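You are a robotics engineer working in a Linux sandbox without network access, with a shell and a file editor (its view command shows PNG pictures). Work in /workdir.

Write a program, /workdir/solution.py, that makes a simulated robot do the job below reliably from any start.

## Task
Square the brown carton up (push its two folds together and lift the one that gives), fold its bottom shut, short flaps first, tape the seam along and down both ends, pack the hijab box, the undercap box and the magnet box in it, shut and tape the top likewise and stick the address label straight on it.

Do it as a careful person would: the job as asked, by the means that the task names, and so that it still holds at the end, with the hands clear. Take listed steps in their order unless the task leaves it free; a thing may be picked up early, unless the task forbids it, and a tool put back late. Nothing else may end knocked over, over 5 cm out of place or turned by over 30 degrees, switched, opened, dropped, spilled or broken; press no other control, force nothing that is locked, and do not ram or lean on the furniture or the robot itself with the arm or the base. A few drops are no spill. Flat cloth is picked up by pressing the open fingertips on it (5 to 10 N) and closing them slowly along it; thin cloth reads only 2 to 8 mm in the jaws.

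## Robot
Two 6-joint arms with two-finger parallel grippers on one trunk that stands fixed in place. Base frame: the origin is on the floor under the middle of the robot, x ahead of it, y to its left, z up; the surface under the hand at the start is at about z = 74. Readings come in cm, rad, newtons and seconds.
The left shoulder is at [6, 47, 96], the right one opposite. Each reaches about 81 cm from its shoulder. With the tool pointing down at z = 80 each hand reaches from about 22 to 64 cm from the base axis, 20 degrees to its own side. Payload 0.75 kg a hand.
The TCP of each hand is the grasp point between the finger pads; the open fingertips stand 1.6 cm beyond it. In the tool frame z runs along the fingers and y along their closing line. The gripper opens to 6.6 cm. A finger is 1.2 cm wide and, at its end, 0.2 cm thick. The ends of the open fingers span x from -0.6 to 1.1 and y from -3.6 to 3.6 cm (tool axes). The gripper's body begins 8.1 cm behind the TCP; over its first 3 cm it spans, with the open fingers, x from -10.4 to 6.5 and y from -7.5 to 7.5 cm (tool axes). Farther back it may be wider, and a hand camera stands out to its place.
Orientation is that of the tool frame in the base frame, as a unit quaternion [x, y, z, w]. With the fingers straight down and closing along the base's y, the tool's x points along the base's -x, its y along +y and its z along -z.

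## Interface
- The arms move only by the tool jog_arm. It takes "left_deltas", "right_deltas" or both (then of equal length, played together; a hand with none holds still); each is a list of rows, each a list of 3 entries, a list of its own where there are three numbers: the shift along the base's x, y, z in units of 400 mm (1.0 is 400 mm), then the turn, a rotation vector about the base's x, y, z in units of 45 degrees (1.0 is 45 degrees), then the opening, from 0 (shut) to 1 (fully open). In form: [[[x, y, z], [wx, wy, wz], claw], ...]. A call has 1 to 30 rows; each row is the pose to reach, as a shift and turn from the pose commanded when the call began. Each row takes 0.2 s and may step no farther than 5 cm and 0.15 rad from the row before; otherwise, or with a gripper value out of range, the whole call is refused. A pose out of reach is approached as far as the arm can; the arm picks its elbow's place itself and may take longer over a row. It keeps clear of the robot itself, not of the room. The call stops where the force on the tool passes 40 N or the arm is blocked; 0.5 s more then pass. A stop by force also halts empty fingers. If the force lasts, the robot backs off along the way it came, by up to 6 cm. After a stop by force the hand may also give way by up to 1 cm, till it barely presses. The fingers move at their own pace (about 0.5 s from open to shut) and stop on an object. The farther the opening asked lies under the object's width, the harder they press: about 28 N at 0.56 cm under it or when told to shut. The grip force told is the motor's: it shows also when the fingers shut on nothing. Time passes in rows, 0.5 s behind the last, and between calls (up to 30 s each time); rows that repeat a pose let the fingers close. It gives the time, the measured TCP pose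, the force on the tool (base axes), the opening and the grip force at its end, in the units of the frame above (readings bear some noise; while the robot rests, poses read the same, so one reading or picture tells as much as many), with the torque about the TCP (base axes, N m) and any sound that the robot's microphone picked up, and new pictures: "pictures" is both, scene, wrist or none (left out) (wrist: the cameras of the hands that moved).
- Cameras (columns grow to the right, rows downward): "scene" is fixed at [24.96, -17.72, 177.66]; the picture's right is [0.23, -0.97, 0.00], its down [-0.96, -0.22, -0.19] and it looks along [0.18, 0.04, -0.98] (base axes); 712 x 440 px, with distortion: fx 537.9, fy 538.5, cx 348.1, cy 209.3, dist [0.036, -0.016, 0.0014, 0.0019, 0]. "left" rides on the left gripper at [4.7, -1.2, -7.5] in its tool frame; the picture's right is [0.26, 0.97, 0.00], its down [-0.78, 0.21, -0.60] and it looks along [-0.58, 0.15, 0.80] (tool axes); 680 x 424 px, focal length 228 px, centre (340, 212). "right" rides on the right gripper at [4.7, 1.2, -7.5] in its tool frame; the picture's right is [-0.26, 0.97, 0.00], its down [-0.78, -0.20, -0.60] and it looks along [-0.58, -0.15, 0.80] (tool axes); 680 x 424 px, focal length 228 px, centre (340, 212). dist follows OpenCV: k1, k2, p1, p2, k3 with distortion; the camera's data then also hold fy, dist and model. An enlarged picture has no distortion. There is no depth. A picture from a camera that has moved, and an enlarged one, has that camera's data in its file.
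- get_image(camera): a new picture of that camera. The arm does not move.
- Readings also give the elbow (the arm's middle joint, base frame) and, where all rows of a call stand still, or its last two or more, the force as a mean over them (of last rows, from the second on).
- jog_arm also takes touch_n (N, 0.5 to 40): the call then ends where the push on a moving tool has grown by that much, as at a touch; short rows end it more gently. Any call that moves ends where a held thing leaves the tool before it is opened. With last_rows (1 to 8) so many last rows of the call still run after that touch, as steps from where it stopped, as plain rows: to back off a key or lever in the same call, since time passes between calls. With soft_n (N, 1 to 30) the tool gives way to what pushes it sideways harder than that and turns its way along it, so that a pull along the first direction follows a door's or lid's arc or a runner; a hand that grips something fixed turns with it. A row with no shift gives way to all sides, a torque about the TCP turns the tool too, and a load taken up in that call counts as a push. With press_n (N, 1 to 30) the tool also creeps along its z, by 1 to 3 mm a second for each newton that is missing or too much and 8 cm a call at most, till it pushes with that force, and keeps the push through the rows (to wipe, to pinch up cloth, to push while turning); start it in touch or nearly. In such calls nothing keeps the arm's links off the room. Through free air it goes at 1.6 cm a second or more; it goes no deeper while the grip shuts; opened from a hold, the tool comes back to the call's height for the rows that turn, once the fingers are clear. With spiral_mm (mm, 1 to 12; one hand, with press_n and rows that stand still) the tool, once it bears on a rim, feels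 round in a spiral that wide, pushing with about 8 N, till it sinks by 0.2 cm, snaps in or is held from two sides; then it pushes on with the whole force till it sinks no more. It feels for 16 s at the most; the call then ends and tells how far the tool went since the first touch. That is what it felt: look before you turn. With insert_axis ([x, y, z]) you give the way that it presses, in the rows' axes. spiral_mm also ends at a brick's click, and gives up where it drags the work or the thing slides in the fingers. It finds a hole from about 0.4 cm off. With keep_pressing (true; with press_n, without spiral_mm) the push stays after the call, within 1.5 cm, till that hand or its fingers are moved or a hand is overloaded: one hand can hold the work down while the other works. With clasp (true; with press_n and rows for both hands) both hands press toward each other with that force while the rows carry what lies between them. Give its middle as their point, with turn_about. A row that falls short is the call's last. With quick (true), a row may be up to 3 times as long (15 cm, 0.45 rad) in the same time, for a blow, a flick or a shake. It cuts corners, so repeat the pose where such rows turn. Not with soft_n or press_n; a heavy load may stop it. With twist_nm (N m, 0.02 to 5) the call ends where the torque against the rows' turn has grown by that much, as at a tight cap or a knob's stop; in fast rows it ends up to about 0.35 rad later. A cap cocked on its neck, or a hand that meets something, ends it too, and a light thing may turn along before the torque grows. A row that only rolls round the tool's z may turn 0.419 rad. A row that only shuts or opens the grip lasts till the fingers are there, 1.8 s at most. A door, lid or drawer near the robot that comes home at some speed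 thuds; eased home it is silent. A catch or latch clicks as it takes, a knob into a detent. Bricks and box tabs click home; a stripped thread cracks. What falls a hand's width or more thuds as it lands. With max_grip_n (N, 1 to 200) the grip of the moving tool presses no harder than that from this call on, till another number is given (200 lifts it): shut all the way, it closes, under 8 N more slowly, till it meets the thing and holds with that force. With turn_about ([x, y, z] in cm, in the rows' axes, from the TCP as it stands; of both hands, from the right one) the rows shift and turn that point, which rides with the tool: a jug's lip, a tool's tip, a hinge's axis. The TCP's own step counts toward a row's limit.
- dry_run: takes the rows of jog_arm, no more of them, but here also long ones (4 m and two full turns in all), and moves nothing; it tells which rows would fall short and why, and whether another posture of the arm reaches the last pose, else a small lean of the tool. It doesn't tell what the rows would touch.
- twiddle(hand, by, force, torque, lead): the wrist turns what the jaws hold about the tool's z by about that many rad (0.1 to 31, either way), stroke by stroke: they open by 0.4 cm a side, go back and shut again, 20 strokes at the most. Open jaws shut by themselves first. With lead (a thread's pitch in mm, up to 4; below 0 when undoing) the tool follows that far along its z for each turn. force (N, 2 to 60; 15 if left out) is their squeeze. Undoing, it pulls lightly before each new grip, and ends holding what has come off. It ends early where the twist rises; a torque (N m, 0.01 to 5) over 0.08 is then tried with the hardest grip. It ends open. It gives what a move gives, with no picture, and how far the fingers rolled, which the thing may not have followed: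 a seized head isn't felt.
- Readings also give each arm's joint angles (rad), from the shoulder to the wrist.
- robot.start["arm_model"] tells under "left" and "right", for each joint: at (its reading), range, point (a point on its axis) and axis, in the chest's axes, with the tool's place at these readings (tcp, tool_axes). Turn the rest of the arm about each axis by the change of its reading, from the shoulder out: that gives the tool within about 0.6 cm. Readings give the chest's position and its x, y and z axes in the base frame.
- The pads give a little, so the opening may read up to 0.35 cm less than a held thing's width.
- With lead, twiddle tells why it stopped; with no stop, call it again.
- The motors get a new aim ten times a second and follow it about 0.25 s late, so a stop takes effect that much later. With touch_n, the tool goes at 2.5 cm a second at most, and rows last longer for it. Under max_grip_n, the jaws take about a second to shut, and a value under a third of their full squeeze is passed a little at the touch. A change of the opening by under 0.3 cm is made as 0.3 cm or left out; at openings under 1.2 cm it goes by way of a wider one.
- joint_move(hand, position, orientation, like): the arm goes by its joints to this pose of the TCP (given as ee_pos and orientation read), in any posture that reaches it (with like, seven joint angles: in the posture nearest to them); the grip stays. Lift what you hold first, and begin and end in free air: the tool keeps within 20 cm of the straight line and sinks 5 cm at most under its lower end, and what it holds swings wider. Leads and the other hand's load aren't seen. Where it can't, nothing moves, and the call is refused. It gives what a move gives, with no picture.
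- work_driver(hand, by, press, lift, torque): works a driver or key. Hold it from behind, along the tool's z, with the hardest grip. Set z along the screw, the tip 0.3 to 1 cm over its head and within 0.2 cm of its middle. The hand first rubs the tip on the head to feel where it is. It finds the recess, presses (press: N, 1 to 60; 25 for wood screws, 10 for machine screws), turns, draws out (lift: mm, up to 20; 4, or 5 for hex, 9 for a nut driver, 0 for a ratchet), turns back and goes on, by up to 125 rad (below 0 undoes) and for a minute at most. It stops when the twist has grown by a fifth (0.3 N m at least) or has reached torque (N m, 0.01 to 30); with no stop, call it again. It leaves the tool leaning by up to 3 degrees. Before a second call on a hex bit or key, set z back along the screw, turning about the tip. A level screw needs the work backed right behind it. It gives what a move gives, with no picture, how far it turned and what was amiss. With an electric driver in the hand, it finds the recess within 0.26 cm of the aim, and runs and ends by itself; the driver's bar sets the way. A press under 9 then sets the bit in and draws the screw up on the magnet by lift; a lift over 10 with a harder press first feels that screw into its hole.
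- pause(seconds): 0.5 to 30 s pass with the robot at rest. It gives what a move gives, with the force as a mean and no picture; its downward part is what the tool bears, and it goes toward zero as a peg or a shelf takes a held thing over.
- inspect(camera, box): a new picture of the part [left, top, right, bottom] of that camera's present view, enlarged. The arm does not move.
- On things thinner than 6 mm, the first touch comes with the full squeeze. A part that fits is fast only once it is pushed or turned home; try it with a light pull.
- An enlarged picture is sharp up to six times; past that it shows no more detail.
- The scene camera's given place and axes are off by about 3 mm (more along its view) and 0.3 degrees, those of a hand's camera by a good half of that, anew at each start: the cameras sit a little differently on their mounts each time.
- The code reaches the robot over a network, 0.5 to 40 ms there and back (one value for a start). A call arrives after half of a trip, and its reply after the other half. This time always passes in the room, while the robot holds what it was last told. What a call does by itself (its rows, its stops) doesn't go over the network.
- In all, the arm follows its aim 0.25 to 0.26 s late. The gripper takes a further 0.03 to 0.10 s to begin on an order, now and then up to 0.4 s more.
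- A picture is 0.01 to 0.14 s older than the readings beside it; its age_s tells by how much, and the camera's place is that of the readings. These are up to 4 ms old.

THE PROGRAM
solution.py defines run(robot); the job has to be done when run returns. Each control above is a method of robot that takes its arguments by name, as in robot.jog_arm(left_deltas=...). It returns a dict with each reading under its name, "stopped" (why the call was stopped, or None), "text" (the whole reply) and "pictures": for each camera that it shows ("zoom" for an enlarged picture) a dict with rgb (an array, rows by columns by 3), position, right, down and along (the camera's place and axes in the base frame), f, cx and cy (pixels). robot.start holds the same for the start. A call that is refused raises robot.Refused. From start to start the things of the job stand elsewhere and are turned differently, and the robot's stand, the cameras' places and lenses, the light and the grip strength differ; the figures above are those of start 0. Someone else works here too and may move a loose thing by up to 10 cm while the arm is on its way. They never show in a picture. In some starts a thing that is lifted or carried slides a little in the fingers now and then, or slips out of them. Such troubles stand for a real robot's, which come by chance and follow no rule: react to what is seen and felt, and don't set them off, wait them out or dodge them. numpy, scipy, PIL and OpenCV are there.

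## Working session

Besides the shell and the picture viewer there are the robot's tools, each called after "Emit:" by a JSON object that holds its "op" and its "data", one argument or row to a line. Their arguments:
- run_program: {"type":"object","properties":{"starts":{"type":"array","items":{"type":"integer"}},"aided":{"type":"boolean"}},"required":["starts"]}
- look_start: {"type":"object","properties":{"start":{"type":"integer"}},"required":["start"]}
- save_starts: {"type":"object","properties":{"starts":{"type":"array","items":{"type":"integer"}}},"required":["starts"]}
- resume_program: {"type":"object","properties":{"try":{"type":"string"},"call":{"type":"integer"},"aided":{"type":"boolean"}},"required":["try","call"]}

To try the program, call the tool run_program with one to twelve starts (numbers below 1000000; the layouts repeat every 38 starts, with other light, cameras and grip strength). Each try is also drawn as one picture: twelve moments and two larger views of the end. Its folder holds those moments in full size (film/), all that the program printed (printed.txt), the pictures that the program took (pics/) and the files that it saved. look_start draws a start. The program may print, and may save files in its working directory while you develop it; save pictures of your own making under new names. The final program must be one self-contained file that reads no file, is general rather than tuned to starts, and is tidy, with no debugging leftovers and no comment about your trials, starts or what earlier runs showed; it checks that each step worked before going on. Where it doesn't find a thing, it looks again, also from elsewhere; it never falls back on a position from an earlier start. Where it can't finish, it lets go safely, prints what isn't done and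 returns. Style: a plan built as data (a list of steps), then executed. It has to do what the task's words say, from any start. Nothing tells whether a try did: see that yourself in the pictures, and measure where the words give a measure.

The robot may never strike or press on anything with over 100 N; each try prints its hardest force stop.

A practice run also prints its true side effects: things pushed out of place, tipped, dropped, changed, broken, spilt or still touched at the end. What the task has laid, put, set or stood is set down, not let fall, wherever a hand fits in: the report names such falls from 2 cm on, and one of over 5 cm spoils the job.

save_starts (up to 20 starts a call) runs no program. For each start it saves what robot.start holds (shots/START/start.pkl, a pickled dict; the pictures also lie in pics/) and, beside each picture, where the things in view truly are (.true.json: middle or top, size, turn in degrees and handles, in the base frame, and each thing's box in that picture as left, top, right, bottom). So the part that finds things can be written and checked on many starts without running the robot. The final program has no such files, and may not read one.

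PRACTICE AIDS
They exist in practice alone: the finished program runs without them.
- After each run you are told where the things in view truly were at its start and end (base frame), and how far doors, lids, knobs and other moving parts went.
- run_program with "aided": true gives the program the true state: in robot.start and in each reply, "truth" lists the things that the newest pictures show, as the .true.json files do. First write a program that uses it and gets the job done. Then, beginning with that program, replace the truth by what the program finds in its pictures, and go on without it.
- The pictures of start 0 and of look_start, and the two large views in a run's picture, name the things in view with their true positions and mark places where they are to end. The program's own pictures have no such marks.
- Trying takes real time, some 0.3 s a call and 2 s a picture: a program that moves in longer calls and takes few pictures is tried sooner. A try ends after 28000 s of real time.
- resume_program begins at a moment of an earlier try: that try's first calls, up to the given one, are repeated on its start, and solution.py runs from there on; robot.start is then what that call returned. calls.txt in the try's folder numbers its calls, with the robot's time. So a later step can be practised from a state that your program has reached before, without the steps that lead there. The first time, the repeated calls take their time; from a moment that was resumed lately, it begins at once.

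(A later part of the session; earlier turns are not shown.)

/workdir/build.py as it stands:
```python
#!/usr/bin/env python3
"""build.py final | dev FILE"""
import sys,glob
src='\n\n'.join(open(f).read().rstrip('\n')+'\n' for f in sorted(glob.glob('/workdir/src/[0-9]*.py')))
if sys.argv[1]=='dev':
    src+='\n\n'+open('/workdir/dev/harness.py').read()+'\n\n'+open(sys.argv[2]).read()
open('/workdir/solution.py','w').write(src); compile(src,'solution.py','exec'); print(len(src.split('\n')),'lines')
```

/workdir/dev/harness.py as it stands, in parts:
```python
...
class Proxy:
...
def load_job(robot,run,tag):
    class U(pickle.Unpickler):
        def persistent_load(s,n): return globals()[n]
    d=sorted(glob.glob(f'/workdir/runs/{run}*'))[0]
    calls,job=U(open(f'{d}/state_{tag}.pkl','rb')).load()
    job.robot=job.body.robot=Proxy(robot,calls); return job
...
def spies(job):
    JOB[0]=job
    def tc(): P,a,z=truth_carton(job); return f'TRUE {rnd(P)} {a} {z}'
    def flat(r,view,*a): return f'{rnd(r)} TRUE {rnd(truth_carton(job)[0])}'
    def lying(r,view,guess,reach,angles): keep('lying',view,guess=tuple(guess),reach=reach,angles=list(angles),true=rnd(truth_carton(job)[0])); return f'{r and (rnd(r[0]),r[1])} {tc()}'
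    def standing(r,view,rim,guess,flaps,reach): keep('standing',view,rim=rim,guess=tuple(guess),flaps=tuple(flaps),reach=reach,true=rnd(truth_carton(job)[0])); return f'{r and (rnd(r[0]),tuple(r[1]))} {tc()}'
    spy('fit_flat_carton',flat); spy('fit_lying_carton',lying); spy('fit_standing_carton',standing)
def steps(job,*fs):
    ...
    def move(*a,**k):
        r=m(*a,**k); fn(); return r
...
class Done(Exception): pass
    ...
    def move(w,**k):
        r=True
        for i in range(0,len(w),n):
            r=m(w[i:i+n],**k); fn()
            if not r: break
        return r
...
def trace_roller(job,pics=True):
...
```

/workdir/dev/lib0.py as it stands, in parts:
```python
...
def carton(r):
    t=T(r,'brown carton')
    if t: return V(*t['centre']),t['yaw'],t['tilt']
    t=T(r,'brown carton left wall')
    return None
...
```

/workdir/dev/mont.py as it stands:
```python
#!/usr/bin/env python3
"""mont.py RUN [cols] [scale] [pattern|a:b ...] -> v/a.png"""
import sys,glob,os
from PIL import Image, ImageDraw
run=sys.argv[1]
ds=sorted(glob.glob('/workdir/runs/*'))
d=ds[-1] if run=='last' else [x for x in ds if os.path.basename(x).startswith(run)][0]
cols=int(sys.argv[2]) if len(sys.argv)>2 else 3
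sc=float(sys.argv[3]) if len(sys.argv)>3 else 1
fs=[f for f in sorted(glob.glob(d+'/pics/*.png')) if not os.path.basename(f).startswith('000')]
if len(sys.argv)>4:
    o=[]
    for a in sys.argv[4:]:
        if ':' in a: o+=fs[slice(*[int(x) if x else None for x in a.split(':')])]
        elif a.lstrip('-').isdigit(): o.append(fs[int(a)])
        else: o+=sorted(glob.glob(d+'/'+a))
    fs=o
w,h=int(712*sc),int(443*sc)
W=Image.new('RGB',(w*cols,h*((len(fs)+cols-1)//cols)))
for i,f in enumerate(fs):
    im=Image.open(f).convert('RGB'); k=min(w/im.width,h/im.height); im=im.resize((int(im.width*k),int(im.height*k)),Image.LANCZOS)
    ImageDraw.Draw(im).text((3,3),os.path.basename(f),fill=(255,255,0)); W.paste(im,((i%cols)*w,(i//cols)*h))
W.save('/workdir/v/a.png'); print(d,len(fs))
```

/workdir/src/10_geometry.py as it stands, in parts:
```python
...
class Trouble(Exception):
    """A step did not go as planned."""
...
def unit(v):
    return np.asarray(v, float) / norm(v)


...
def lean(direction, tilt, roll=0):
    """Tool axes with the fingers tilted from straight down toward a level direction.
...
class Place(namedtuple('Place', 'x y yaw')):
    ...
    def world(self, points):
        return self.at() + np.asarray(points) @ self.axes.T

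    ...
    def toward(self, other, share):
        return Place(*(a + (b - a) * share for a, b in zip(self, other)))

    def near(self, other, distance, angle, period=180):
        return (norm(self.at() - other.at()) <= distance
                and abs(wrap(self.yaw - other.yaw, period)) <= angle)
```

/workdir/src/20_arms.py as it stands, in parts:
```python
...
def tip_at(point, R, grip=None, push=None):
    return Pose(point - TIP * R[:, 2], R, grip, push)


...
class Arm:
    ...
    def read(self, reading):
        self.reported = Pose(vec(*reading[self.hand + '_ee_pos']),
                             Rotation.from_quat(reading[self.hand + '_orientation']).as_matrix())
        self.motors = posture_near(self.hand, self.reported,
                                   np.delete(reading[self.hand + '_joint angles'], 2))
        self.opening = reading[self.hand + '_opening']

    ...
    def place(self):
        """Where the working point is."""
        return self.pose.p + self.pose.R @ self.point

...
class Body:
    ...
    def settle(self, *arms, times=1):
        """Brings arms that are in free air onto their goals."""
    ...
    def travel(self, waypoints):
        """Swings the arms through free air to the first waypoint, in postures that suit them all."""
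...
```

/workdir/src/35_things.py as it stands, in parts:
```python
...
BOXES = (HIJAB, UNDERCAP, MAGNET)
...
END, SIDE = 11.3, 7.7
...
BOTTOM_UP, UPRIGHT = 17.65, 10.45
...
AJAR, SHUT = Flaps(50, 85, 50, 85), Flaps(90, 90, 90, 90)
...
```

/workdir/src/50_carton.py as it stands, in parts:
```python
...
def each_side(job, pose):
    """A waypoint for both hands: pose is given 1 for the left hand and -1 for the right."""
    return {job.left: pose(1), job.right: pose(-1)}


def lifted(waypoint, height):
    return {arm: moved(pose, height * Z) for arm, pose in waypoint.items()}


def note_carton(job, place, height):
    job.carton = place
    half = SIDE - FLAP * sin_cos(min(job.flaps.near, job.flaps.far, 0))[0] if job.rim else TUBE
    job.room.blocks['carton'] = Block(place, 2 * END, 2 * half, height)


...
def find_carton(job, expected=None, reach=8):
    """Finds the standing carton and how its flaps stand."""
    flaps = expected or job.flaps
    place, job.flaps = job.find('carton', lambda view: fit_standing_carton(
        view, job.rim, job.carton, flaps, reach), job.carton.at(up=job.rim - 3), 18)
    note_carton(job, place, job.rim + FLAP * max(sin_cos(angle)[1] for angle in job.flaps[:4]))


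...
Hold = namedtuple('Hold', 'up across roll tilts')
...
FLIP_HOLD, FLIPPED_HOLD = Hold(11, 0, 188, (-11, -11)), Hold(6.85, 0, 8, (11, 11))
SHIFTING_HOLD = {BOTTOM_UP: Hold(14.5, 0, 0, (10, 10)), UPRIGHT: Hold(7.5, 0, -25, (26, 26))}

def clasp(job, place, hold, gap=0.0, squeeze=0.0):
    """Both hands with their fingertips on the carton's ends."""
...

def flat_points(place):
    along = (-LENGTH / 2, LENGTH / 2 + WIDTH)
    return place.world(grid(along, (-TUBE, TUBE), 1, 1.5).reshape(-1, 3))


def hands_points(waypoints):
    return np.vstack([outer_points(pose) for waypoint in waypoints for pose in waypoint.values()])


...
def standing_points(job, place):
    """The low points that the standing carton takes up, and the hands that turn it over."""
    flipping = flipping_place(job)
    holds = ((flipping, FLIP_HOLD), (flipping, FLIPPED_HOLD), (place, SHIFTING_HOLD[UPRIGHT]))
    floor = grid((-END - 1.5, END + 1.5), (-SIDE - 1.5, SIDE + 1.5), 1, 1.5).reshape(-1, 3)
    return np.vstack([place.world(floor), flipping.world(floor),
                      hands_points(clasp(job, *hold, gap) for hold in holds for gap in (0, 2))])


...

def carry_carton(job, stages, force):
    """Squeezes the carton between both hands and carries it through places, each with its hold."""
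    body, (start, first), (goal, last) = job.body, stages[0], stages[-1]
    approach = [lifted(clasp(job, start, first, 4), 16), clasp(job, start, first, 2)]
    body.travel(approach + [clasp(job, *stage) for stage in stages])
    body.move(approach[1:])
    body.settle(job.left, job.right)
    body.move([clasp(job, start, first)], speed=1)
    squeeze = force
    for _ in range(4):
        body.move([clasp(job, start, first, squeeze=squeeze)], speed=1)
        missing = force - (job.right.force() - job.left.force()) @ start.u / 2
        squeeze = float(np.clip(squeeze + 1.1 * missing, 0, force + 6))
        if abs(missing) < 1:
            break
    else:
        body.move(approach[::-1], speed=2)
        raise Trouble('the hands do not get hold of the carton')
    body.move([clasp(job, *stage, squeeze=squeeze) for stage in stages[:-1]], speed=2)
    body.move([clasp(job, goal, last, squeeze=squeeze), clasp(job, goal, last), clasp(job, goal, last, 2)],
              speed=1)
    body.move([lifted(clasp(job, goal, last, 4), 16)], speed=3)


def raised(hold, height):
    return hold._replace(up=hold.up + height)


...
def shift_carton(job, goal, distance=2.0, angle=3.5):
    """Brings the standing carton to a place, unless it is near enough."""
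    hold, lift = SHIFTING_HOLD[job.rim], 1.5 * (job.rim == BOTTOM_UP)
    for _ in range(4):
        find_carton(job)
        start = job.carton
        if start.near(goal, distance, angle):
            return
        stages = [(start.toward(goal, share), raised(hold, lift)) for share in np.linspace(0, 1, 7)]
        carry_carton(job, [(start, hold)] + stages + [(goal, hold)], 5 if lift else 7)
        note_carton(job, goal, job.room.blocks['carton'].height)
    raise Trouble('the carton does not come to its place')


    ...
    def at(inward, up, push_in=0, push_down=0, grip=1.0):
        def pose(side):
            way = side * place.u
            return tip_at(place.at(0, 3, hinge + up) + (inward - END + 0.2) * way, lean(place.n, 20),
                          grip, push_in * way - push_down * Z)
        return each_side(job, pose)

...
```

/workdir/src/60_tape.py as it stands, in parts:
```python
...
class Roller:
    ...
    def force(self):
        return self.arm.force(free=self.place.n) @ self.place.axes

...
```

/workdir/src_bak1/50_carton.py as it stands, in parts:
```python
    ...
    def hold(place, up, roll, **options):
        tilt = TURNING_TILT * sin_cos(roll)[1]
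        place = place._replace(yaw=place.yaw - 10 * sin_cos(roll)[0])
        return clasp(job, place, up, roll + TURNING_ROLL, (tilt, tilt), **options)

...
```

Emit:
{"op": "resume_program", "data": {
  "try": "090_start22",
  "call": 192,
  "aided": true
}}

```text
start 22: the program ran to its end; ended at 508 s after 93 calls; force stops 0; side effects: none; picture: runs/097_start22/film.png
truly, at the start (base frame, cm): brown carton middle [38.6, -7.2, 74.2], turned -85.0 degrees; hijab box middle [48.9, 30.0, 75.9], turned -92.0 degrees; brown carton inside top [34.2, -7.5, 81.8], turned -85.0 degrees; undercap box middle [47.6, 11.6, 75.7], turned 17.0 degrees; magnet box middle [34.1, 22.8, 75.3], turned -104.0 degrees; address label middle [60.0, 24.3, 81.5], turned -60.0 degrees; rung bracket middle [38.3, 40.5, 76.1], turned -90.0 degrees; brown carton left bottom flap middle [29.9, -4.4, 74.8], turned to 0.0 degrees (shut 90.0, open 0.0); brown carton front bottom flap middle [29.8, -7.9, 74.2], turned to 0.0 degrees (shut 90.0, open 0.0); rung bracket middle [44.1, 40.5, 76.1], turned -86.0 degrees; brown carton left wall middle [38.4, -3.7, 74.8], turned to 2.0 degrees (shut 90.0, open 0.0); rung bracket middle [32.5, 40.5, 76.1], turned -94.0 degrees; rung bracket middle [49.9, 40.5, 76.1], turned -94.0 degrees; brown carton back bottom flap middle [31.0, -22.8, 75.1], turned to 0.0 degrees (shut 90.0, open 0.0); brown carton back wall middle [39.9, -22.1, 75.1], turned to 178.0 degrees (shut 90.0, open 0.0); rung middle [46.5, 45.7, 75.9], turned 0.0 degrees
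truly, at the end (base frame, cm): brown carton middle [31.3, -8.5, 86.6], turned -54.0 degrees; hijab box middle [49.7, 34.2, 75.9], turned -163.0 degrees; brown carton inside top [37.5, -3.9, 91.1], turned -54.0 degrees; undercap box middle [33.8, 34.2, 75.7], turned 47.0 degrees; magnet box middle [34.1, 22.8, 75.3], turned -104.0 degrees; address label middle [60.0, 24.3, 81.5], turned -60.0 degrees; rung bracket middle [32.5, 40.5, 76.1], turned -94.0 degrees; rung bracket middle [38.3, 40.5, 76.1], turned -90.0 degrees; rung bracket middle [44.1, 40.5, 76.1], turned -86.0 degrees; rung middle [46.5, 45.7, 75.9], turned 0.0 degrees; rung bracket middle [49.9, 40.5, 76.1], turned -94.0 degrees; brown carton left wall middle [30.9, 5.1, 86.6], turned to 89.8 degrees (shut 90.0, open 0.0); brown carton right bottom flap middle [41.9, -9.9, 91.2], turned to 91.5 degrees (shut 90.0, open 0.0); rung middle [46.5, 50.5, 75.9], turned 0.0 degrees; brown carton right wall middle [44.2, -12.9, 86.6], turned to 89.8 degrees (shut 90.0, open 0.0); brown carton left bottom flap middle [33.2, 2.0, 91.3], turned to 91.0 degrees (shut 90.0, open 0.0)
truly, parts that move: brown carton left bottom flap turns from 90 (shut) to 0 (open) degrees: 0 at the start, 0 to 91.5 on the way, 91 at the end; brown carton front bottom flap turns from 90 (shut) to 0 (open) degrees: 0 at the start, 0 to 90.4 on the way, 90.4 at the end; brown carton left wall turns from 90 (shut) to 0 (open) degrees: 2 at the start, 2 to 90 on the way, 89.8 at the end; brown carton back bottom flap turns from 90 (shut) to 0 (open) degrees: 0 at the start, 0 to 90.4 on the way, 90.3 at the end; brown carton back wall turns from 90 (shut) to 0 (open) degrees: 178 at the start, 90 to 178 on the way, 90.2 at the end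; brown carton right wall turns from 90 (shut) to 0 (open) degrees: 90 at the start, 89.8 to 90 on the way, 89.8 at the end; brown carton right bottom flap turns from 90 (shut) to 0 (open) degrees: 91.5 at the start, 91.4 to 91.6 on the way, 91.5 at the end; brown carton left top flap turns from 90 (shut) to 0 (open) degrees: -0 at the start, -0 to -0 on the way, -0 at the end
```

```bash
cd /workdir; ./lg 097 200 | grep -v '!! call.*heard'; python dev/mont.py last 2 0.7 'pics/*zoom.png'
```

```text
/workdir/runs/097_start22
>> run_tape call 192 t=396
   go 202 [15.5, 0.0, 1.0] -25 0.0 at [15.6, -0.1, 1.0] lead [0.0, 0.0, 0.0] pt [0.0, 0.0, 0.0] F [-0.5, 2.5, -0.4] pry 0 TRUE ([16.2, 1.3, 0.1], -22, 3)
   sight 0.8
   go 205 [13.5, 0.0, -5.0] -25 0.0 at [13.9, 0.0, -4.9] lead [-0.1, 0.0, 0.0] pt [-0.0, 0.2, 1.0] F [0.2, 0.4, 0.7] pry 0 TRUE ([14.7, 0.4, -5.7], -22, 4)
   go 207 [12.5, 0.0, -5.0] -25 4.5 at [11.9, -0.2, -5.3] lead [0.0, 0.0, -0.0] pt [-0.0, 0.2, 1.0] F [2.8, 2.9, -0.6] pry 0 TRUE ([12.6, 0.3, -6.0], -22, 4)
   go 209 [12.5, 0.0, -5.0] -25 5.0 at [12.4, -0.1, -5.2] lead [0.0, 0.2, 0.1] pt [-0.3, -0.3, 1.0] F [4.2, 1.7, 0.1] pry 0 TRUE ([12.5, 0.3, -6.1], -21, 4)
   go 211 [12.5, 0.0, -3.2] -25 5.2 at [12.4, 0.2, -3.2] lead [0.0, 0.2, 0.3] pt [-0.3, -0.4, 1.0] F [3.8, 4.5, -2.0] pry 0 TRUE ([12.6, 0.7, -4.1], -21, 4) heard: rip
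   go 213 [12.5, 0.0, -1.7] -25 5.7 at [12.6, 0.1, -1.9] lead [0.0, 0.1, 0.3] pt [-0.4, -0.5, 1.0] F [4.2, 6.4, -2.7] pry 1 TRUE ([12.6, 0.6, -2.8], -20, 5)
   go 215 [12.8, 0.0, 2.4] -25 0.0 at [13.3, -0.1, 2.8] lead [0.0, 0.1, 0.4] pt [-0.3, -0.4, 1.0] F [0.2, 0.3, 0.9] pry 0 TRUE ([13.4, 0.6, 1.8], -22, 5) heard: rip
   go 217 [9.8, 0.0, 2.4] 5 0.0 at [10.8, 0.1, 3.0] lead [0.0, 0.1, 0.4] pt [-0.3, -0.4, 1.0] F [0.0, 1.1, 2.0] pry 0 TRUE ([11.1, 0.7, 2.2], 10, 5)
   go 219 [9.8, 0.0, 2.4] 5 0.0 at [9.9, -0.0, 2.5] lead [-0.8, -0.0, -0.0] pt [-0.3, -0.4, 1.0] F [-0.1, 0.2, 3.1] pry 0 TRUE ([10.2, 0.7, 1.8], 10, 5)
   go 221 [9.8, 0.0, 1.2] 8 6.2 at [9.9, -0.1, 1.8] lead [-0.8, 0.0, 0.0] pt [-0.3, -0.4, 1.0] F [0.8, -3.7, 8.0] pry 0 TRUE ([10.4, 0.7, 1.2], 14, 5) heard: rip
   go 223 [6.5, 0.0, 1.2] 8 4.8 at [7.1, -0.2, 1.2] lead [-0.9, 0.0, 0.0] pt [0.3, -0.3, 1.1] F [1.4, -2.7, 4.7] pry 0 TRUE ([7.4, 0.6, 1.2], 14, 5) heard: rip
   go 225 [3.0, 0.0, 1.2] 8 4.5 at [3.1, -0.0, 1.2] lead [-1.3, 0.1, 0.0] pt [0.3, -0.3, 1.1] F [0.8, 0.4, 3.4] pry 0 TRUE ([3.6, 0.7, 1.2], 14, 5) heard: rip
   go 231 [0.0, 0.0, 1.2] 22 5.5 at [-0.3, -0.4, 0.9] lead [-1.3, 0.2, 0.0] pt [0.2, -0.3, 1.1] F [0.6, -1.5, 5.5] pry 0 TRUE ([0.1, 0.6, 1.2], 27, 5) heard: rip
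   go 233 [-3.0, 0.0, 1.2] 36 3.9 at [-3.2, -0.2, 1.0] lead [-1.1, 0.4, 0.0] pt [-0.0, -0.4, 1.0] F [0.2, 0.1, 3.6] pry 0 TRUE ([-2.9, 0.8, 1.1], 41, 5) heard: rip
   go 235 [-6.0, 0.0, 1.2] 48 4.5 at [-6.1, -0.1, 1.0] lead [-1.1, 0.5, 0.0] pt [-0.2, -0.5, 1.0] F [0.6, -1.7, 5.0] pry 0 TRUE ([-5.8, 1.0, 1.1], 54, 5) heard: rip
   go 237 [-8.3, 0.0, 1.2] 52 3.7 at [-8.3, 0.2, 1.2] lead [-1.0, 0.6, 0.0] pt [-0.3, -0.7, 1.0] F [0.4, -0.4, 4.0] pry 0 TRUE ([-8.0, 1.3, 1.2], 58, 6) heard: rip
   go 239 [-10.0, 0.0, 1.2] 52 4.2 at [-10.0, 0.1, 1.2] lead [-1.0, 0.5, 0.0] pt [-0.3, -0.7, 1.0] F [1.0, -1.4, 4.5] pry 0 TRUE ([-9.7, 1.0, 1.2], 58, 5) heard: rip
   go 241 [-13.3, 0.0, 1.6] 52 0.0 at [-13.6, 0.8, 2.7] lead [-1.0, 0.4, 0.0] pt [-0.3, -0.7, 1.0] F [-0.9, 1.0, 1.6] pry 0 TRUE ([-13.3, 1.6, 2.7], 59, 7)
   go 243 [-13.1, 0.0, -2.0] 56 0.0 at [-13.3, 0.7, -0.6] lead [-1.0, 0.4, 0.0] pt [-0.3, -0.7, 1.0] F [-0.9, 0.9, 1.7] pry 0 TRUE ([-13.0, 1.3, -0.6], 63, 7)
   go 245 [-13.1, 0.0, -2.0] 56 0.0 at [-13.3, 0.3, -1.7] lead [-0.8, -0.1, -1.1] pt [-0.3, -0.7, 1.0] F [-0.9, 1.0, 1.7] pry 0 TRUE ([-13.1, 1.0, -1.7], 62, 7)
   go 247 [-13.1, 0.0, -2.0] 56 0.0 at [-13.1, 0.2, -2.3] lead [-0.7, -0.4, -1.4] pt [-0.3, -0.7, 1.0] F [-1.2, 1.9, 1.5] pry 0 TRUE ([-12.8, 0.8, -2.4], 63, 7)
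   go 249 [-12.5, 0.0, -2.0] 56 4.1 at [-12.7, -0.1, -2.5] lead [0.0, -0.5, -1.1] pt [-0.3, -0.7, 1.0] F [-5.8, 0.6, 1.7] pry 1 TRUE ([-12.6, 0.6, -2.5], 61, 8) heard: rip
   go 251 [-12.5, 0.0, -3.3] 54 3.1 at [-12.3, -0.0, -3.1] lead [0.0, -0.5, -0.8] pt [-0.1, -0.9, 1.0] F [-4.3, 0.2, 2.0] pry 1 TRUE ([-12.8, 0.7, -3.4], 59, 8)
   go 253 [-12.5, 0.0, -4.2] 46 3.1 at [-12.5, -0.2, -4.5] lead [0.0, -0.5, -0.9] pt [-0.3, -0.8, 1.0] F [-4.5, -0.0, 2.2] pry 1 TRUE ([-12.7, 0.5, -4.8], 51, 8) heard: rip
   go 255 [-12.5, 0.0, -4.8] 39 3.1 at [-12.6, 0.2, -5.0] lead [0.0, -0.3, -0.7] pt [-0.3, -0.8, 1.0] F [-4.4, 0.5, 2.3] pry 2 TRUE ([-12.7, 0.7, -5.2], 43, 7) heard: snap
   go 257 [-15.0, 0.0, -4.8] 39 0.0 at [-13.7, 0.0, -3.7] lead [0.0, -0.4, -0.6] pt [-0.3, -0.8, 1.0] F [-1.3, 1.3, 2.1] pry 2 TRUE ([-15.1, 0.5, -4.8], 43, 7)
>> put_gun_back call 260 t=458
>> show_tape call 269 t=480
eye (np.float64(0.780392630606191), 4)
eye (np.float64(0.619302840597533), 2)
/workdir/runs/097_start22 4
```

View /workdir/v/a.png

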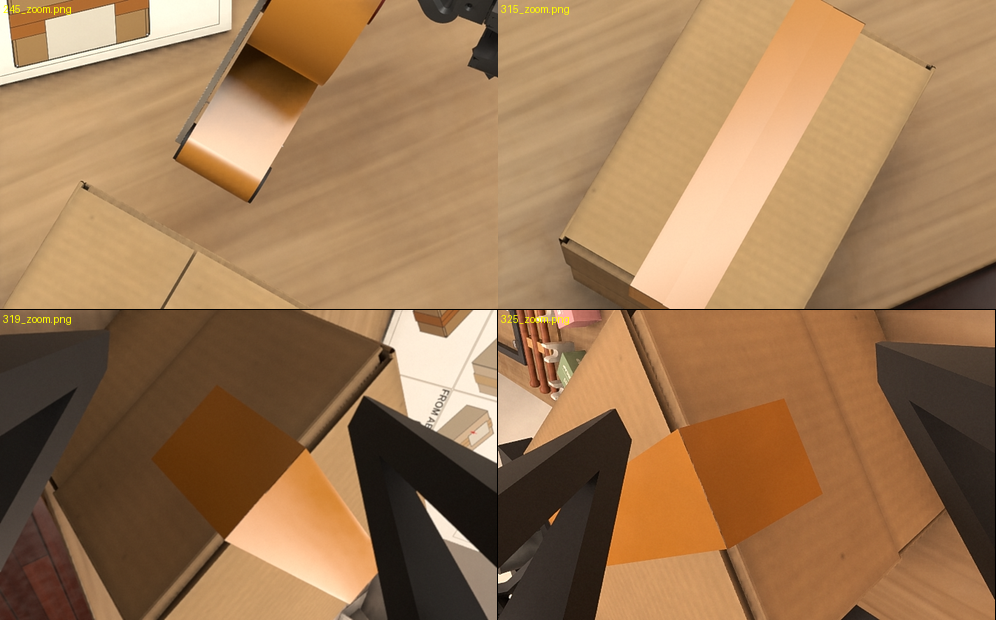

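```bash
cd /workdir; cat > dev/r5.py <<'EOF'
def run(robot):
    job=load_job(robot,'097','269'); spies(job); job.flaps=SHUT
    steps(job,turn_over,spread_long_flaps,*[partial(pack,box=b) for b in BOXES])
EOF
python build.py dev dev/r5.py
```

```text
2372 lines
```

Emit:
{"op": "resume_program", "data": {
  "try": "097_start22",
  "call": 269,
  "aided": true
}}

```text
start 22: the program ran to its end; ended at 571 s after 39 calls; force stops 0; side effects: swap carton right is still touched; swap carton left is still touched; picture: runs/098_start22/film.png
truly, at the start (base frame, cm): brown carton middle [38.6, -7.2, 74.2], turned -85.0 degrees; hijab box middle [48.9, 30.0, 75.9], turned -92.0 degrees; brown carton inside top [34.2, -7.5, 81.8], turned -85.0 degrees; undercap box middle [47.6, 11.6, 75.7], turned 17.0 degrees; magnet box middle [34.1, 22.8, 75.3], turned -104.0 degrees; address label middle [60.0, 24.3, 81.5], turned -60.0 degrees; rung bracket middle [38.3, 40.5, 76.1], turned -90.0 degrees; brown carton left bottom flap middle [29.9, -4.4, 74.8], turned to 0.0 degrees (shut 90.0, open 0.0); brown carton front bottom flap middle [29.8, -7.9, 74.2], turned to 0.0 degrees (shut 90.0, open 0.0); rung bracket middle [44.1, 40.5, 76.1], turned -86.0 degrees; brown carton left wall middle [38.4, -3.7, 74.8], turned to 2.0 degrees (shut 90.0, open 0.0); rung bracket middle [32.5, 40.5, 76.1], turned -94.0 degrees; rung bracket middle [49.9, 40.5, 76.1], turned -94.0 degrees; brown carton back bottom flap middle [31.0, -22.8, 75.1], turned to 0.0 degrees (shut 90.0, open 0.0); brown carton back wall middle [39.9, -22.1, 75.1], turned to 178.0 degrees (shut 90.0, open 0.0); rung middle [46.5, 45.7, 75.9], turned 0.0 degrees
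truly, at the end (base frame, cm): brown carton middle [46.9, 1.5, 79.2], turned -54.0 degrees; hijab box middle [49.7, 34.2, 75.9], turned -163.0 degrees; brown carton inside top [40.7, -3.1, 74.8], turned -54.0 degrees; undercap box middle [33.8, 34.2, 75.7], turned 47.0 degrees; magnet box middle [34.1, 22.8, 75.3], turned -104.0 degrees; address label middle [60.0, 24.3, 81.5], turned -60.0 degrees; brown carton right wall middle [47.3, -12.1, 79.2], turned to 89.8 degrees (shut 90.0, open 0.0); brown carton left wall middle [34.1, 6.0, 79.2], turned to 89.8 degrees (shut 90.0, open 0.0); brown carton right top flap middle [47.3, -12.1, 87.7], turned to 0.0 degrees (shut 90.0, open 0.0); brown carton left top flap middle [34.1, 6.0, 87.7], turned to -0.0 degrees (shut 90.0, open 0.0); brown carton right bottom flap middle [45.0, -9.0, 74.6], turned to 90.0 degrees (shut 90.0, open 0.0); brown carton left bottom flap middle [36.4, 2.9, 74.6], turned to 90.0 degrees (shut 90.0, open 0.0); brown carton back wall middle [34.5, -7.6, 79.2], turned to 90.2 degrees (shut 90.0, open 0.0); brown carton back top flap middle [34.6, -7.6, 88.1], turned to 0.9 degrees (shut 90.0, open 0.0); brown carton back bottom flap middle [37.6, -5.4, 74.2], turned to 90.1 degrees (shut 90.0, open 0.0); brown carton front bottom flap middle [43.8, -0.8, 74.2], turned to 90.3 degrees (shut 90.0, open 0.0)
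truly, parts that move: brown carton left bottom flap turns from 90 (shut) to 0 (open) degrees: 0 at the start, 0 to 91.5 on the way, 90 at the end; brown carton front bottom flap turns from 90 (shut) to 0 (open) degrees: 0 at the start, 0 to 90.4 on the way, 90.3 at the end; brown carton left wall turns from 90 (shut) to 0 (open) degrees: 2 at the start, 2 to 90 on the way, 89.8 at the end; brown carton back bottom flap turns from 90 (shut) to 0 (open) degrees: 0 at the start, 0 to 90.4 on the way, 90.1 at the end; brown carton back wall turns from 90 (shut) to 0 (open) degrees: 178 at the start, 90 to 178 on the way, 90.2 at the end; brown carton right wall turns from 90 (shut) to 0 (open) degrees: 90 at the start, 89.8 to 90 on the way, 89.8 at the end; brown carton right bottom flap turns from 90 (shut) to 0 (open) degrees: 91.5 at the start, 90 to 91.6 on the way, 90 at the end; brown carton left top flap turns from 90 (shut) to 0 (open) degrees: -0 at the start, -0 to -0 on the way, -0 at the end
FAILED spread_long_flaps Trouble('the arm stopped (a pose was out of reach)')
```

```bash
cd /workdir; ./lg 098 200
```

```text
/workdir/runs/098_start22
>> turn_over call 269 t=480
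   fit_standing_carton ([37.6, -3.9, -53.6], (90, 90, 90, 90, 0)) TRUE [37.4, -4.1, -54.0] {'rbf': 92, 'fbf': 90, 'rw': 90, 'lw': 90} (86.6, 90) 2.2s
   fit_standing_carton ([42.3, -10.1, -72.7], (-6, 84, 54, -6, 0)) TRUE [42.0, -10.0, -73.0] {'rbf': 91, 'rw': 90, 'fbf': 90, 'bbf': 90, 'rtf': 0} (86.6, 90) 2.8s
   fit_standing_carton ([42.4, -9.8, -73.0], (0, 0, 0, 0, 0)) TRUE [42.7, -9.9, -73.0] {'rtf': 0, 'btf': 1, 'rw': 90, 'bw': 90} (79.2, 90) 3.9s
>> spread_long_flaps call 298 t=548
   fit_standing_carton ([42.3, -9.8, -73.0], (6, 0, 0, 0, 0)) TRUE [42.7, -9.9, -73.0] {'rtf': 0, 'btf': 1, 'rw': 90, 'bw': 90} (79.2, 90) 3.6s
   !! call 308  left hand out of reach, approached as far as the arm can: row 8 (row 8: the arm would meet the robot's body; short by 0.5 cm and 0.017 rad)
tion.py", line 1662, in spread_long_flaps
    shift_carton(job, job.standing)
    ~~~~~~~~~~~~^^^^^^^^^^^^^^^^^^^
  File "solution.py", line 1550, in shift_carton
    carry_carton(job, [(start, hold)] + stages + [(goal, hold)], 5 if lift else 7)
    ~~~~~~~~~~~~^^^^^^^^^^^^^^^^^^^^^^^^^^^^^^^^^^^^^^^^^^^^^^^^^^^^^^^^^^^^^^^^^^
  File "solution.py", line 1515, in carry_carton
    body.move([clasp(job, *stage, squeeze=squeeze) for stage in stages[:-1]], speed=2)
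    ~~~~~~~~~^^^^^^^^^^^^^^^^^^^^^^^^^^^^^^^^^^^^^^^^^^^^^^^^^^^^^^^^^^^^^^^^^^^^^^^^^
  File "solution.py", line 417, in move
    raise Trouble(f'the arm stopped ({why})')
<run_path>.Trouble: the arm stopped (a pose was out of reach)
```

View /workdir/runs/098_start22/film.png

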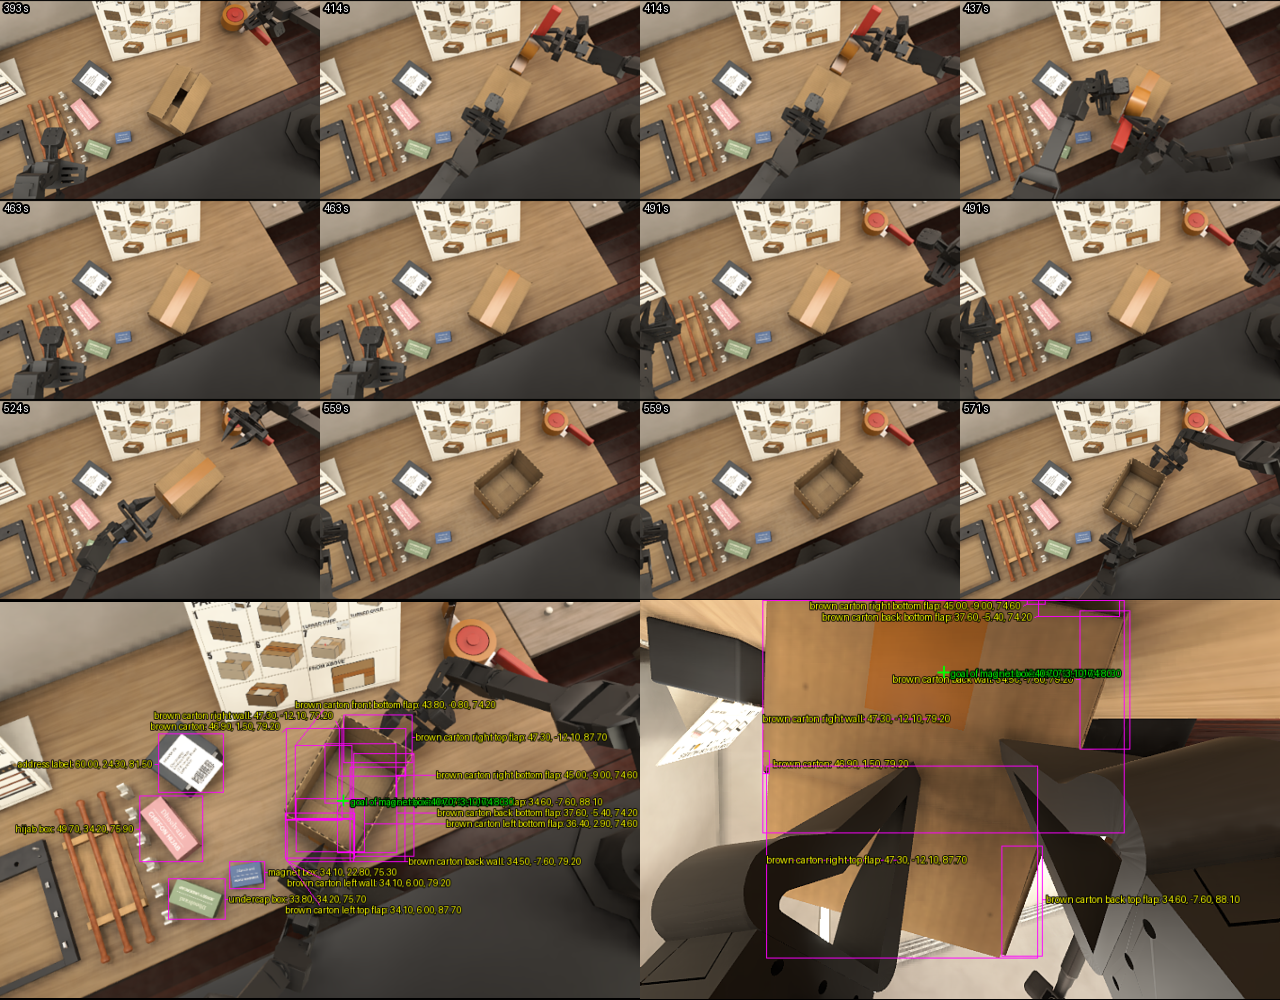

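```bash
cd /workdir; python - <<'EOF'
s=open('src/50_carton.py').read()
s=s.replace("SHIFTING_HOLD = {BOTTOM_UP: Hold(14.5, 0, 0, (10, 10)), UPRIGHT: Hold(7.5, 0, -25, (26, 26))}","SHIFTING_HOLD = Hold(14.5, 0, 0, (10, 10))")
s=s.replace('''def flat_points(place):''','''def cradle(job, place, gap=0.0, squeeze=0.0):
    """Both hands with their open fingers astride two opposite corners of the upright carton."""
    def pose(side):
        way, corner = side * unit(place.u - place.n), place.at(-side * END, side * SIDE, 7)
        return tip_at(corner + (1.9 - gap) * way, lean(way, 50), 0.7, squeeze * way)

    return each_side(job, pose)


def flat_points(place):''')
s=s.replace('''    holds = ((flipping, FLIP_HOLD), (flipping, FLIPPED_HOLD), (place, SHIFTING_HOLD[UPRIGHT]))
''','''    hands = [clasp(job, flipping, hold, gap) for hold in (FLIP_HOLD, FLIPPED_HOLD) for gap in (0, 2)]
''')
s=s.replace('''    return np.vstack([place.world(floor), flipping.world(floor),
                      hands_points(clasp(job, *hold, gap) for hold in holds for gap in (0, 2))])''','''    return np.vstack([place.world(floor), flipping.world(floor), hands_points(hands + [cradle(job, place, 2)])])''')
a=s.index('def carry_carton'); b=s.index('def raised')
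s=s[:a]+'''def move_carton(job, stages, force):
    """Squeezes the carton between both hands and takes it through the stages.

    Each stage gives the hands' poses for a gap to the carton or a squeeze on it.
    """
    body, first, last = job.body, stages[0], stages[-1]
    approach, way = [lifted(first(4), 16), first(2)], first(0, 1)[job.left].push
    body.travel(approach + [stage() for stage in stages])
    body.move(approach[1:])
    body.settle(job.left, job.right)
    body.move([first()], speed=1)
    squeeze = force
    for _ in range(4):
        body.move([first(0, squeeze)], speed=1)
        missing = force - (job.right.force() - job.left.force()) @ way / 2
        squeeze = float(np.clip(squeeze + 1.1 * missing, 0, force + 6))
        if abs(missing) < 1:
            break
    else:
        body.move(approach[::-1], speed=2)
        raise Trouble('the hands do not get hold of the carton')
    body.move([stage(0, squeeze) for stage in stages[:-1]], speed=2)
    body.move([last(0, squeeze), last(), last(2)], speed=1)
    body.move([last(4), lifted(last(6), 16)], speed=3)


def carry_carton(job, stages, force):
    """Carries the carton by its ends through places, each with its hold."""
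    move_carton(job, [partial(clasp, job, *stage) for stage in stages], force)


'''+s[b:]
a=s.index("    hold, lift = SHIFTING_HOLD[job.rim]"); b=s.index("        note_carton(job, goal, job.room.blocks['carton'].height)")
s=s[:a]+'''    for _ in range(4):
        find_carton(job)
        if job.carton.near(goal, distance, angle):
            return
        way = [job.carton.toward(goal, share) for share in np.linspace(0, 1, 7)]
        if job.rim == UPRIGHT:
            move_carton(job, [partial(cradle, job, place) for place in way], 4)
        else:
            stages = [(place, raised(SHIFTING_HOLD, 1.5)) for place in way]
            carry_carton(job, [(way[0], SHIFTING_HOLD), *stages, (goal, SHIFTING_HOLD)], 5)
'''+s[b:]
open('src/50_carton.py','w').write(s)
EOF
cat > dev/r5.py <<'EOF'
def run(robot):
    job=load_job(robot,'098','298'); spies(job)
    steps(job,spread_long_flaps,*[partial(pack,box=b) for b in BOXES])
EOF
python build.py dev dev/r5.py; cat dev/t31.py
```

```text
2389 lines
from load import *
import time
EDGE={1:30,15:30,29:30,31:30,26:35}
def mock(s):
    j=Job.__new__(Job); j.room=Room(); j.left,j.right='left','right'; j.boxes={}; j.rim=None; j.room.edge=EDGE.get(s,25)
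    T=things(s); D={t['name']:t for t in T}; P=lambda t:Place(*t['centre'][:2],t['yaw'])
    if 'brown carton' in D: j.carton=P(D['brown carton'])
    else: j.carton=fit_flat_carton(View(pic(tucked().get(s) or f'/workdir/shots/{s}/pics/000_scene.png')),Place(42,-14,-90),16,42); print(j.carton)
    j.room.blocks['carton']=Block(j.carton.shifted(WIDTH/2),LENGTH+WIDTH,2*TUBE,1.3)
    l=P(D['address label']); j.label=l._replace(yaw=wrap(l.yaw+90,180))
    j.room.blocks['feeder']=Block(j.label.shifted(2.6),12,12,FEEDER_HEIGHT); j.room.blocks['label']=Block(j.label,*LABEL_SIZE,FEEDER_HEIGHT)
    if 'tape gun' in D: pass
    for b in BOXES: note_box(j,b,P(D[b.name]))
    by=next((t['centre'][1] for t in T if 'bracket' in t['name']),36)
    c=j.room.cells(); low=(c[...,1]>by-1.5)&(c[...,0]>j.room.edge+5)&(c[...,0]<j.room.edge+40)
    j.room.chart(low,c[...,0]>70,~low&(c[...,0]>j.room.edge))
    return j
def outline_(im,place,l,w,col,P): cv2.polylines(im,[np.array([P(p) for p in place.world(slab((-l/2,l/2),(-w/2,w/2),0))])],True,col,1,cv2.LINE_AA)
if __name__=='__main__':
  ims=[]
  for s in (map(int,sys.argv[1:]) if sys.argv[1:] else range(38)):
    t0=time.time(); j=mock(s); j.squaring=squaring_place(j); o=f'{s:2} sq {j.squaring.y} '
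    first=dict(j.boxes)
    for k in range(5):
      stuck=[b for b in BOXES if not any(possible_grasps(j,b,j.boxes[b],MOVABLE[1:]))]
      d=next(((b,d) for b in stuck for d in [drag_plan(j,b)] if d),None)
      if d: b,(p,sh)=d; o+=f'drag {b.name[0]} {sh[:2].round()} '; note_box(j,b,Place(*(j.boxes[b].at()+sh)[:2],j.boxes[b].yaw)); continue
      for j.standing in standing_places(j):
        need=needed_points(j); sp={b:Spots(j,b) for b in BOXES if b not in stuck}; plan=parking_plan(j,sp,{})
        o+=f'| {j.standing.y} '
        if plan is not None: break
      for b,g,w,e in plan or []: note_box(j,b,e); o+=f' {b.name[0]}{g.tilt} '
      if not stuck or not plan: break
    if plan is None or stuck: o+=' STUCK '+str([len(list(possible_grasps(j,b,j.boxes[b],[b.name]))) for b in BOXES])
    im=np.full((180,240,3),255,np.uint8); P=lambda p:(int((50-p[1])*3.5),int((70-p[0])*3.5))
    im[j.room.free[(np.arange(180)[:,None]/-3.5*2+110).astype(int),(np.arange(240)[None]/-3.5*2+270).astype(int)]==0]=200
    for p in need: cv2.circle(im,P(p),1,(255,200,120),-1)
    for b in BOXES: outline_(im,first[b],*b.size[:2],(170,170,170),P)
    print(o,f'{time.time()-t0:.1f}s',flush=True)
    for b,col in zip(BOXES,((255,0,120),(0,160,0),(0,0,255))): outline_(im,j.boxes[b],*b.size[:2],col,P)
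    f=j.room.blocks['feeder']; outline_(im,f.place,12,12,(0,0,0),P); cv2.putText(im,str(s),(3,14),0,.5,(0,0,0),1); ims.append(im)
  sheet(ims,7)
```

Emit:
{"op": "resume_program", "data": {
  "try": "098_start22",
  "call": 298,
  "aided": true
}}

```text
start 22: the program ran to its end; ended at 736 s after 96 calls; force stops 0; side effects: none; picture: runs/099_start22/film.png
truly, at the start (base frame, cm): brown carton middle [38.6, -7.2, 74.2], turned -85.0 degrees; hijab box middle [48.9, 30.0, 75.9], turned -92.0 degrees; brown carton inside top [34.2, -7.5, 81.8], turned -85.0 degrees; undercap box middle [47.6, 11.6, 75.7], turned 17.0 degrees; magnet box middle [34.1, 22.8, 75.3], turned -104.0 degrees; address label middle [60.0, 24.3, 81.5], turned -60.0 degrees; rung bracket middle [38.3, 40.5, 76.1], turned -90.0 degrees; brown carton left bottom flap middle [29.9, -4.4, 74.8], turned to 0.0 degrees (shut 90.0, open 0.0); brown carton front bottom flap middle [29.8, -7.9, 74.2], turned to 0.0 degrees (shut 90.0, open 0.0); rung bracket middle [44.1, 40.5, 76.1], turned -86.0 degrees; brown carton left wall middle [38.4, -3.7, 74.8], turned to 2.0 degrees (shut 90.0, open 0.0); rung bracket middle [32.5, 40.5, 76.1], turned -94.0 degrees; rung bracket middle [49.9, 40.5, 76.1], turned -94.0 degrees; brown carton back bottom flap middle [31.0, -22.8, 75.1], turned to 0.0 degrees (shut 90.0, open 0.0); brown carton back wall middle [39.9, -22.1, 75.1], turned to 178.0 degrees (shut 90.0, open 0.0); rung middle [46.5, 45.7, 75.9], turned 0.0 degrees
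truly, at the end (base frame, cm): brown carton middle [43.6, 0.3, 79.2], turned -52.0 degrees; hijab box middle [37.3, -3.3, 76.5], turned -141.0 degrees; brown carton inside top [37.5, -4.5, 74.8], turned -52.0 degrees; undercap box middle [37.3, -3.7, 80.0], turned -140.0 degrees; magnet box middle [37.4, -3.8, 83.0], turned 41.0 degrees; address label middle [60.0, 24.3, 81.5], turned -60.0 degrees; brown carton left top flap middle [30.6, 4.3, 87.7], turned to -0.0 degrees (shut 90.0, open 0.0); brown carton front top flap middle [45.6, 1.9, 87.1], turned to -42.4 degrees (shut 90.0, open 0.0); brown carton back top flap middle [29.4, -10.9, 87.1], turned to -44.0 degrees (shut 90.0, open 0.0); brown carton right top flap middle [44.4, -13.3, 87.7], turned to 0.0 degrees (shut 90.0, open 0.0); brown carton back wall middle [31.5, -9.2, 79.2], turned to 90.2 degrees (shut 90.0, open 0.0); brown carton left wall middle [30.6, 4.3, 79.2], turned to 89.8 degrees (shut 90.0, open 0.0); brown carton right wall middle [44.4, -13.3, 79.2], turned to 89.8 degrees (shut 90.0, open 0.0); brown carton front bottom flap middle [40.5, -2.1, 74.2], turned to 90.2 degrees (shut 90.0, open 0.0); brown carton back bottom flap middle [34.5, -6.9, 74.2], turned to 90.0 degrees (shut 90.0, open 0.0); brown carton left bottom flap middle [33.0, 1.3, 74.6], turned to 89.9 degrees (shut 90.0, open 0.0)
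truly, parts that move: brown carton left bottom flap turns from 90 (shut) to 0 (open) degrees: 0 at the start, 0 to 91 on the way, 89.9 at the end; brown carton front bottom flap turns from 90 (shut) to 0 (open) degrees: 0 at the start, 0 to 90.4 on the way, 90.2 at the end; brown carton left wall turns from 90 (shut) to 0 (open) degrees: 2 at the start, 2 to 89.8 on the way, 89.8 at the end; brown carton back bottom flap turns from 90 (shut) to 0 (open) degrees: 0 at the start, 0 to 90.3 on the way, 90 at the end; brown carton back wall turns from 90 (shut) to 0 (open) degrees: 178 at the start, 90.2 to 178 on the way, 90.2 at the end; brown carton right bottom flap turns from 90 (shut) to 0 (open) degrees: 91.5 at the start, 89.9 to 91.5 on the way, 89.9 at the end; brown carton right wall turns from 90 (shut) to 0 (open) degrees: 89.8 at the start, 89.8 to 89.8 on the way, 89.8 at the end; brown carton front top flap turns from 90 (shut) to 0 (open) degrees: 0.1 at the start, -77.5 to 3.4 on the way, -42.4 at the end
```

```bash
cd /workdir; ./lg 099 200; python dev/mont.py last 4 0.5
```

```text
/workdir/runs/099_start22
>> spread_long_flaps call 298 t=548
   fit_standing_carton ([42.4, -9.9, -72.3], (0, 0, 0, 0, 0)) TRUE [42.7, -9.9, -73.0] {'rtf': 0, 'btf': 1, 'rw': 90, 'bw': 90} (79.2, 90) 3.4s
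   fit_standing_carton ([37.8, -4.0, -53.7], (0, 0, 0, 0, 0)) TRUE [38.1, -3.9, -54.0] {'btf': 1, 'rtf': 0, 'ltf': 0, 'bw': 90} (79.2, 90) 2.5s
   fit_standing_carton ([37.2, -4.9, -51.2], (-42, 0, -42, 0, 0)) TRUE [37.3, -4.9, -51.0] {'btf': -44, 'rtf': 0, 'bw': 90, 'ltf': 0} (79.2, 90) 2.7s
>> pack call 329 t=608
   fit_standing_carton ([37.2, -4.9, -51.2], (-42, 0, -42, 0, 0)) TRUE [37.3, -4.9, -51.0] {'btf': -44, 'rtf': 0, 'bw': 90, 'ltf': 0} (79.2, 90) 2.7s
>> pack call 350 t=652
   fit_standing_carton ([37.5, -4.4, -52.5], (-42, 0, -42, 0, 0)) TRUE [37.7, -4.3, -52.0] {'btf': -44, 'rtf': 0, 'ltf': 0, 'bw': 90} (79.2, 90) 4.4s
>> pack call 372 t=694
   fit_standing_carton ([37.5, -4.4, -52.1], (-42, 0, -42, 0, 0)) TRUE [37.7, -4.3, -52.0] {'btf': -44, 'rtf': 0, 'ltf': 0, 'bw': 90} (79.2, 90) 3.9s
/workdir/runs/099_start22 16
```

View /workdir/v/a.png

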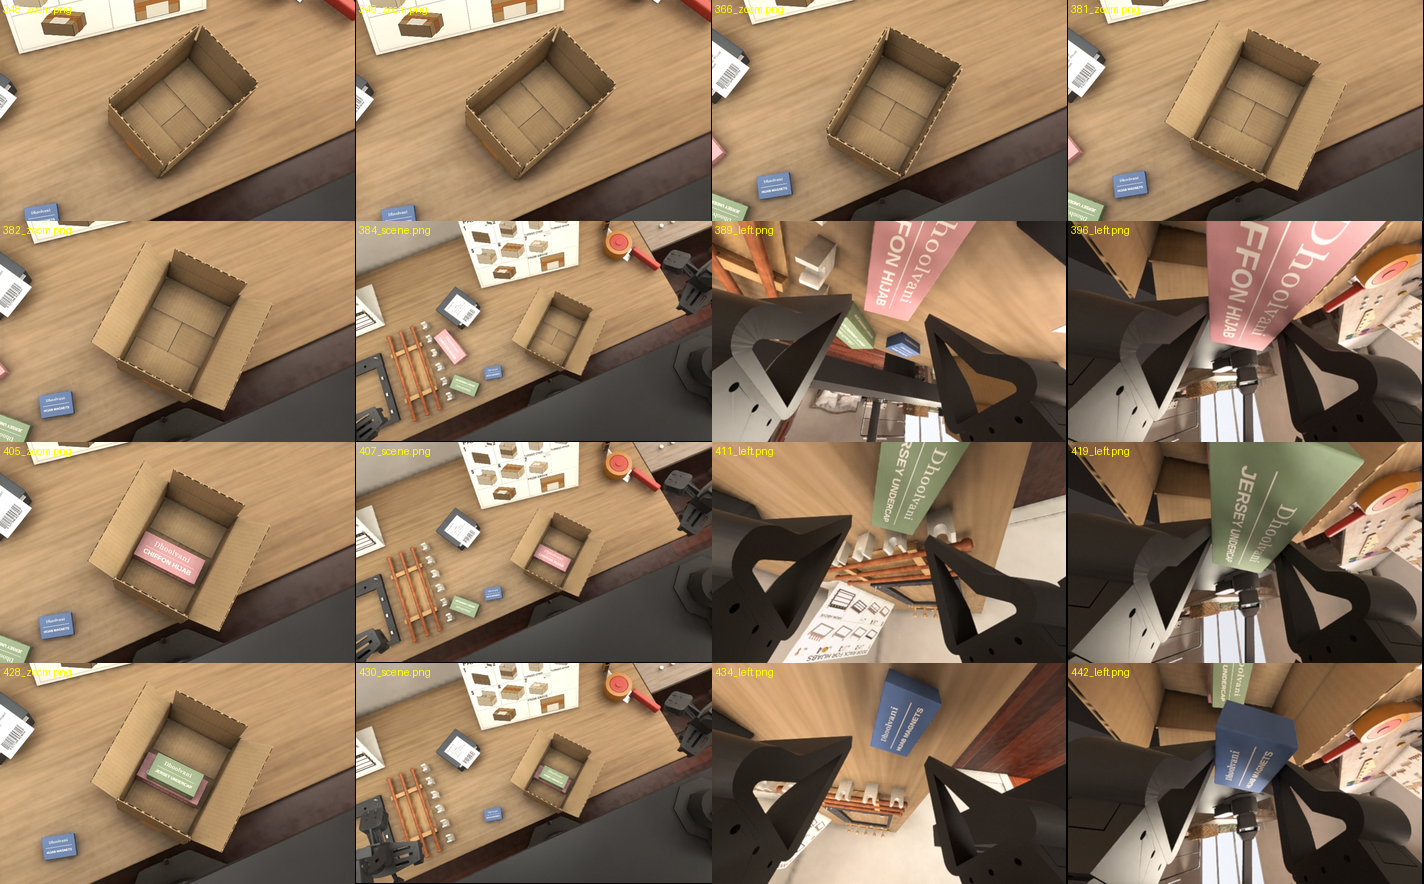

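```bash
cd /workdir; ls runs/099*/state*; cat > dev/r5.py <<'EOF'
def run(robot):
    job=load_job(robot,'099','394'); spies(job); trace_roller(job,False)
    if steps(job,fold_short_flaps,fold_long_flaps,take_gun,run_tape): job.flaps=SHUT; steps(job,put_gun_back,show_tape)
EOF
python build.py dev dev/r5.py
```

```text
runs/099_start22/state_329.pkl
runs/099_start22/state_350.pkl
runs/099_start22/state_372.pkl
runs/099_start22/state_394.pkl
2389 lines
```

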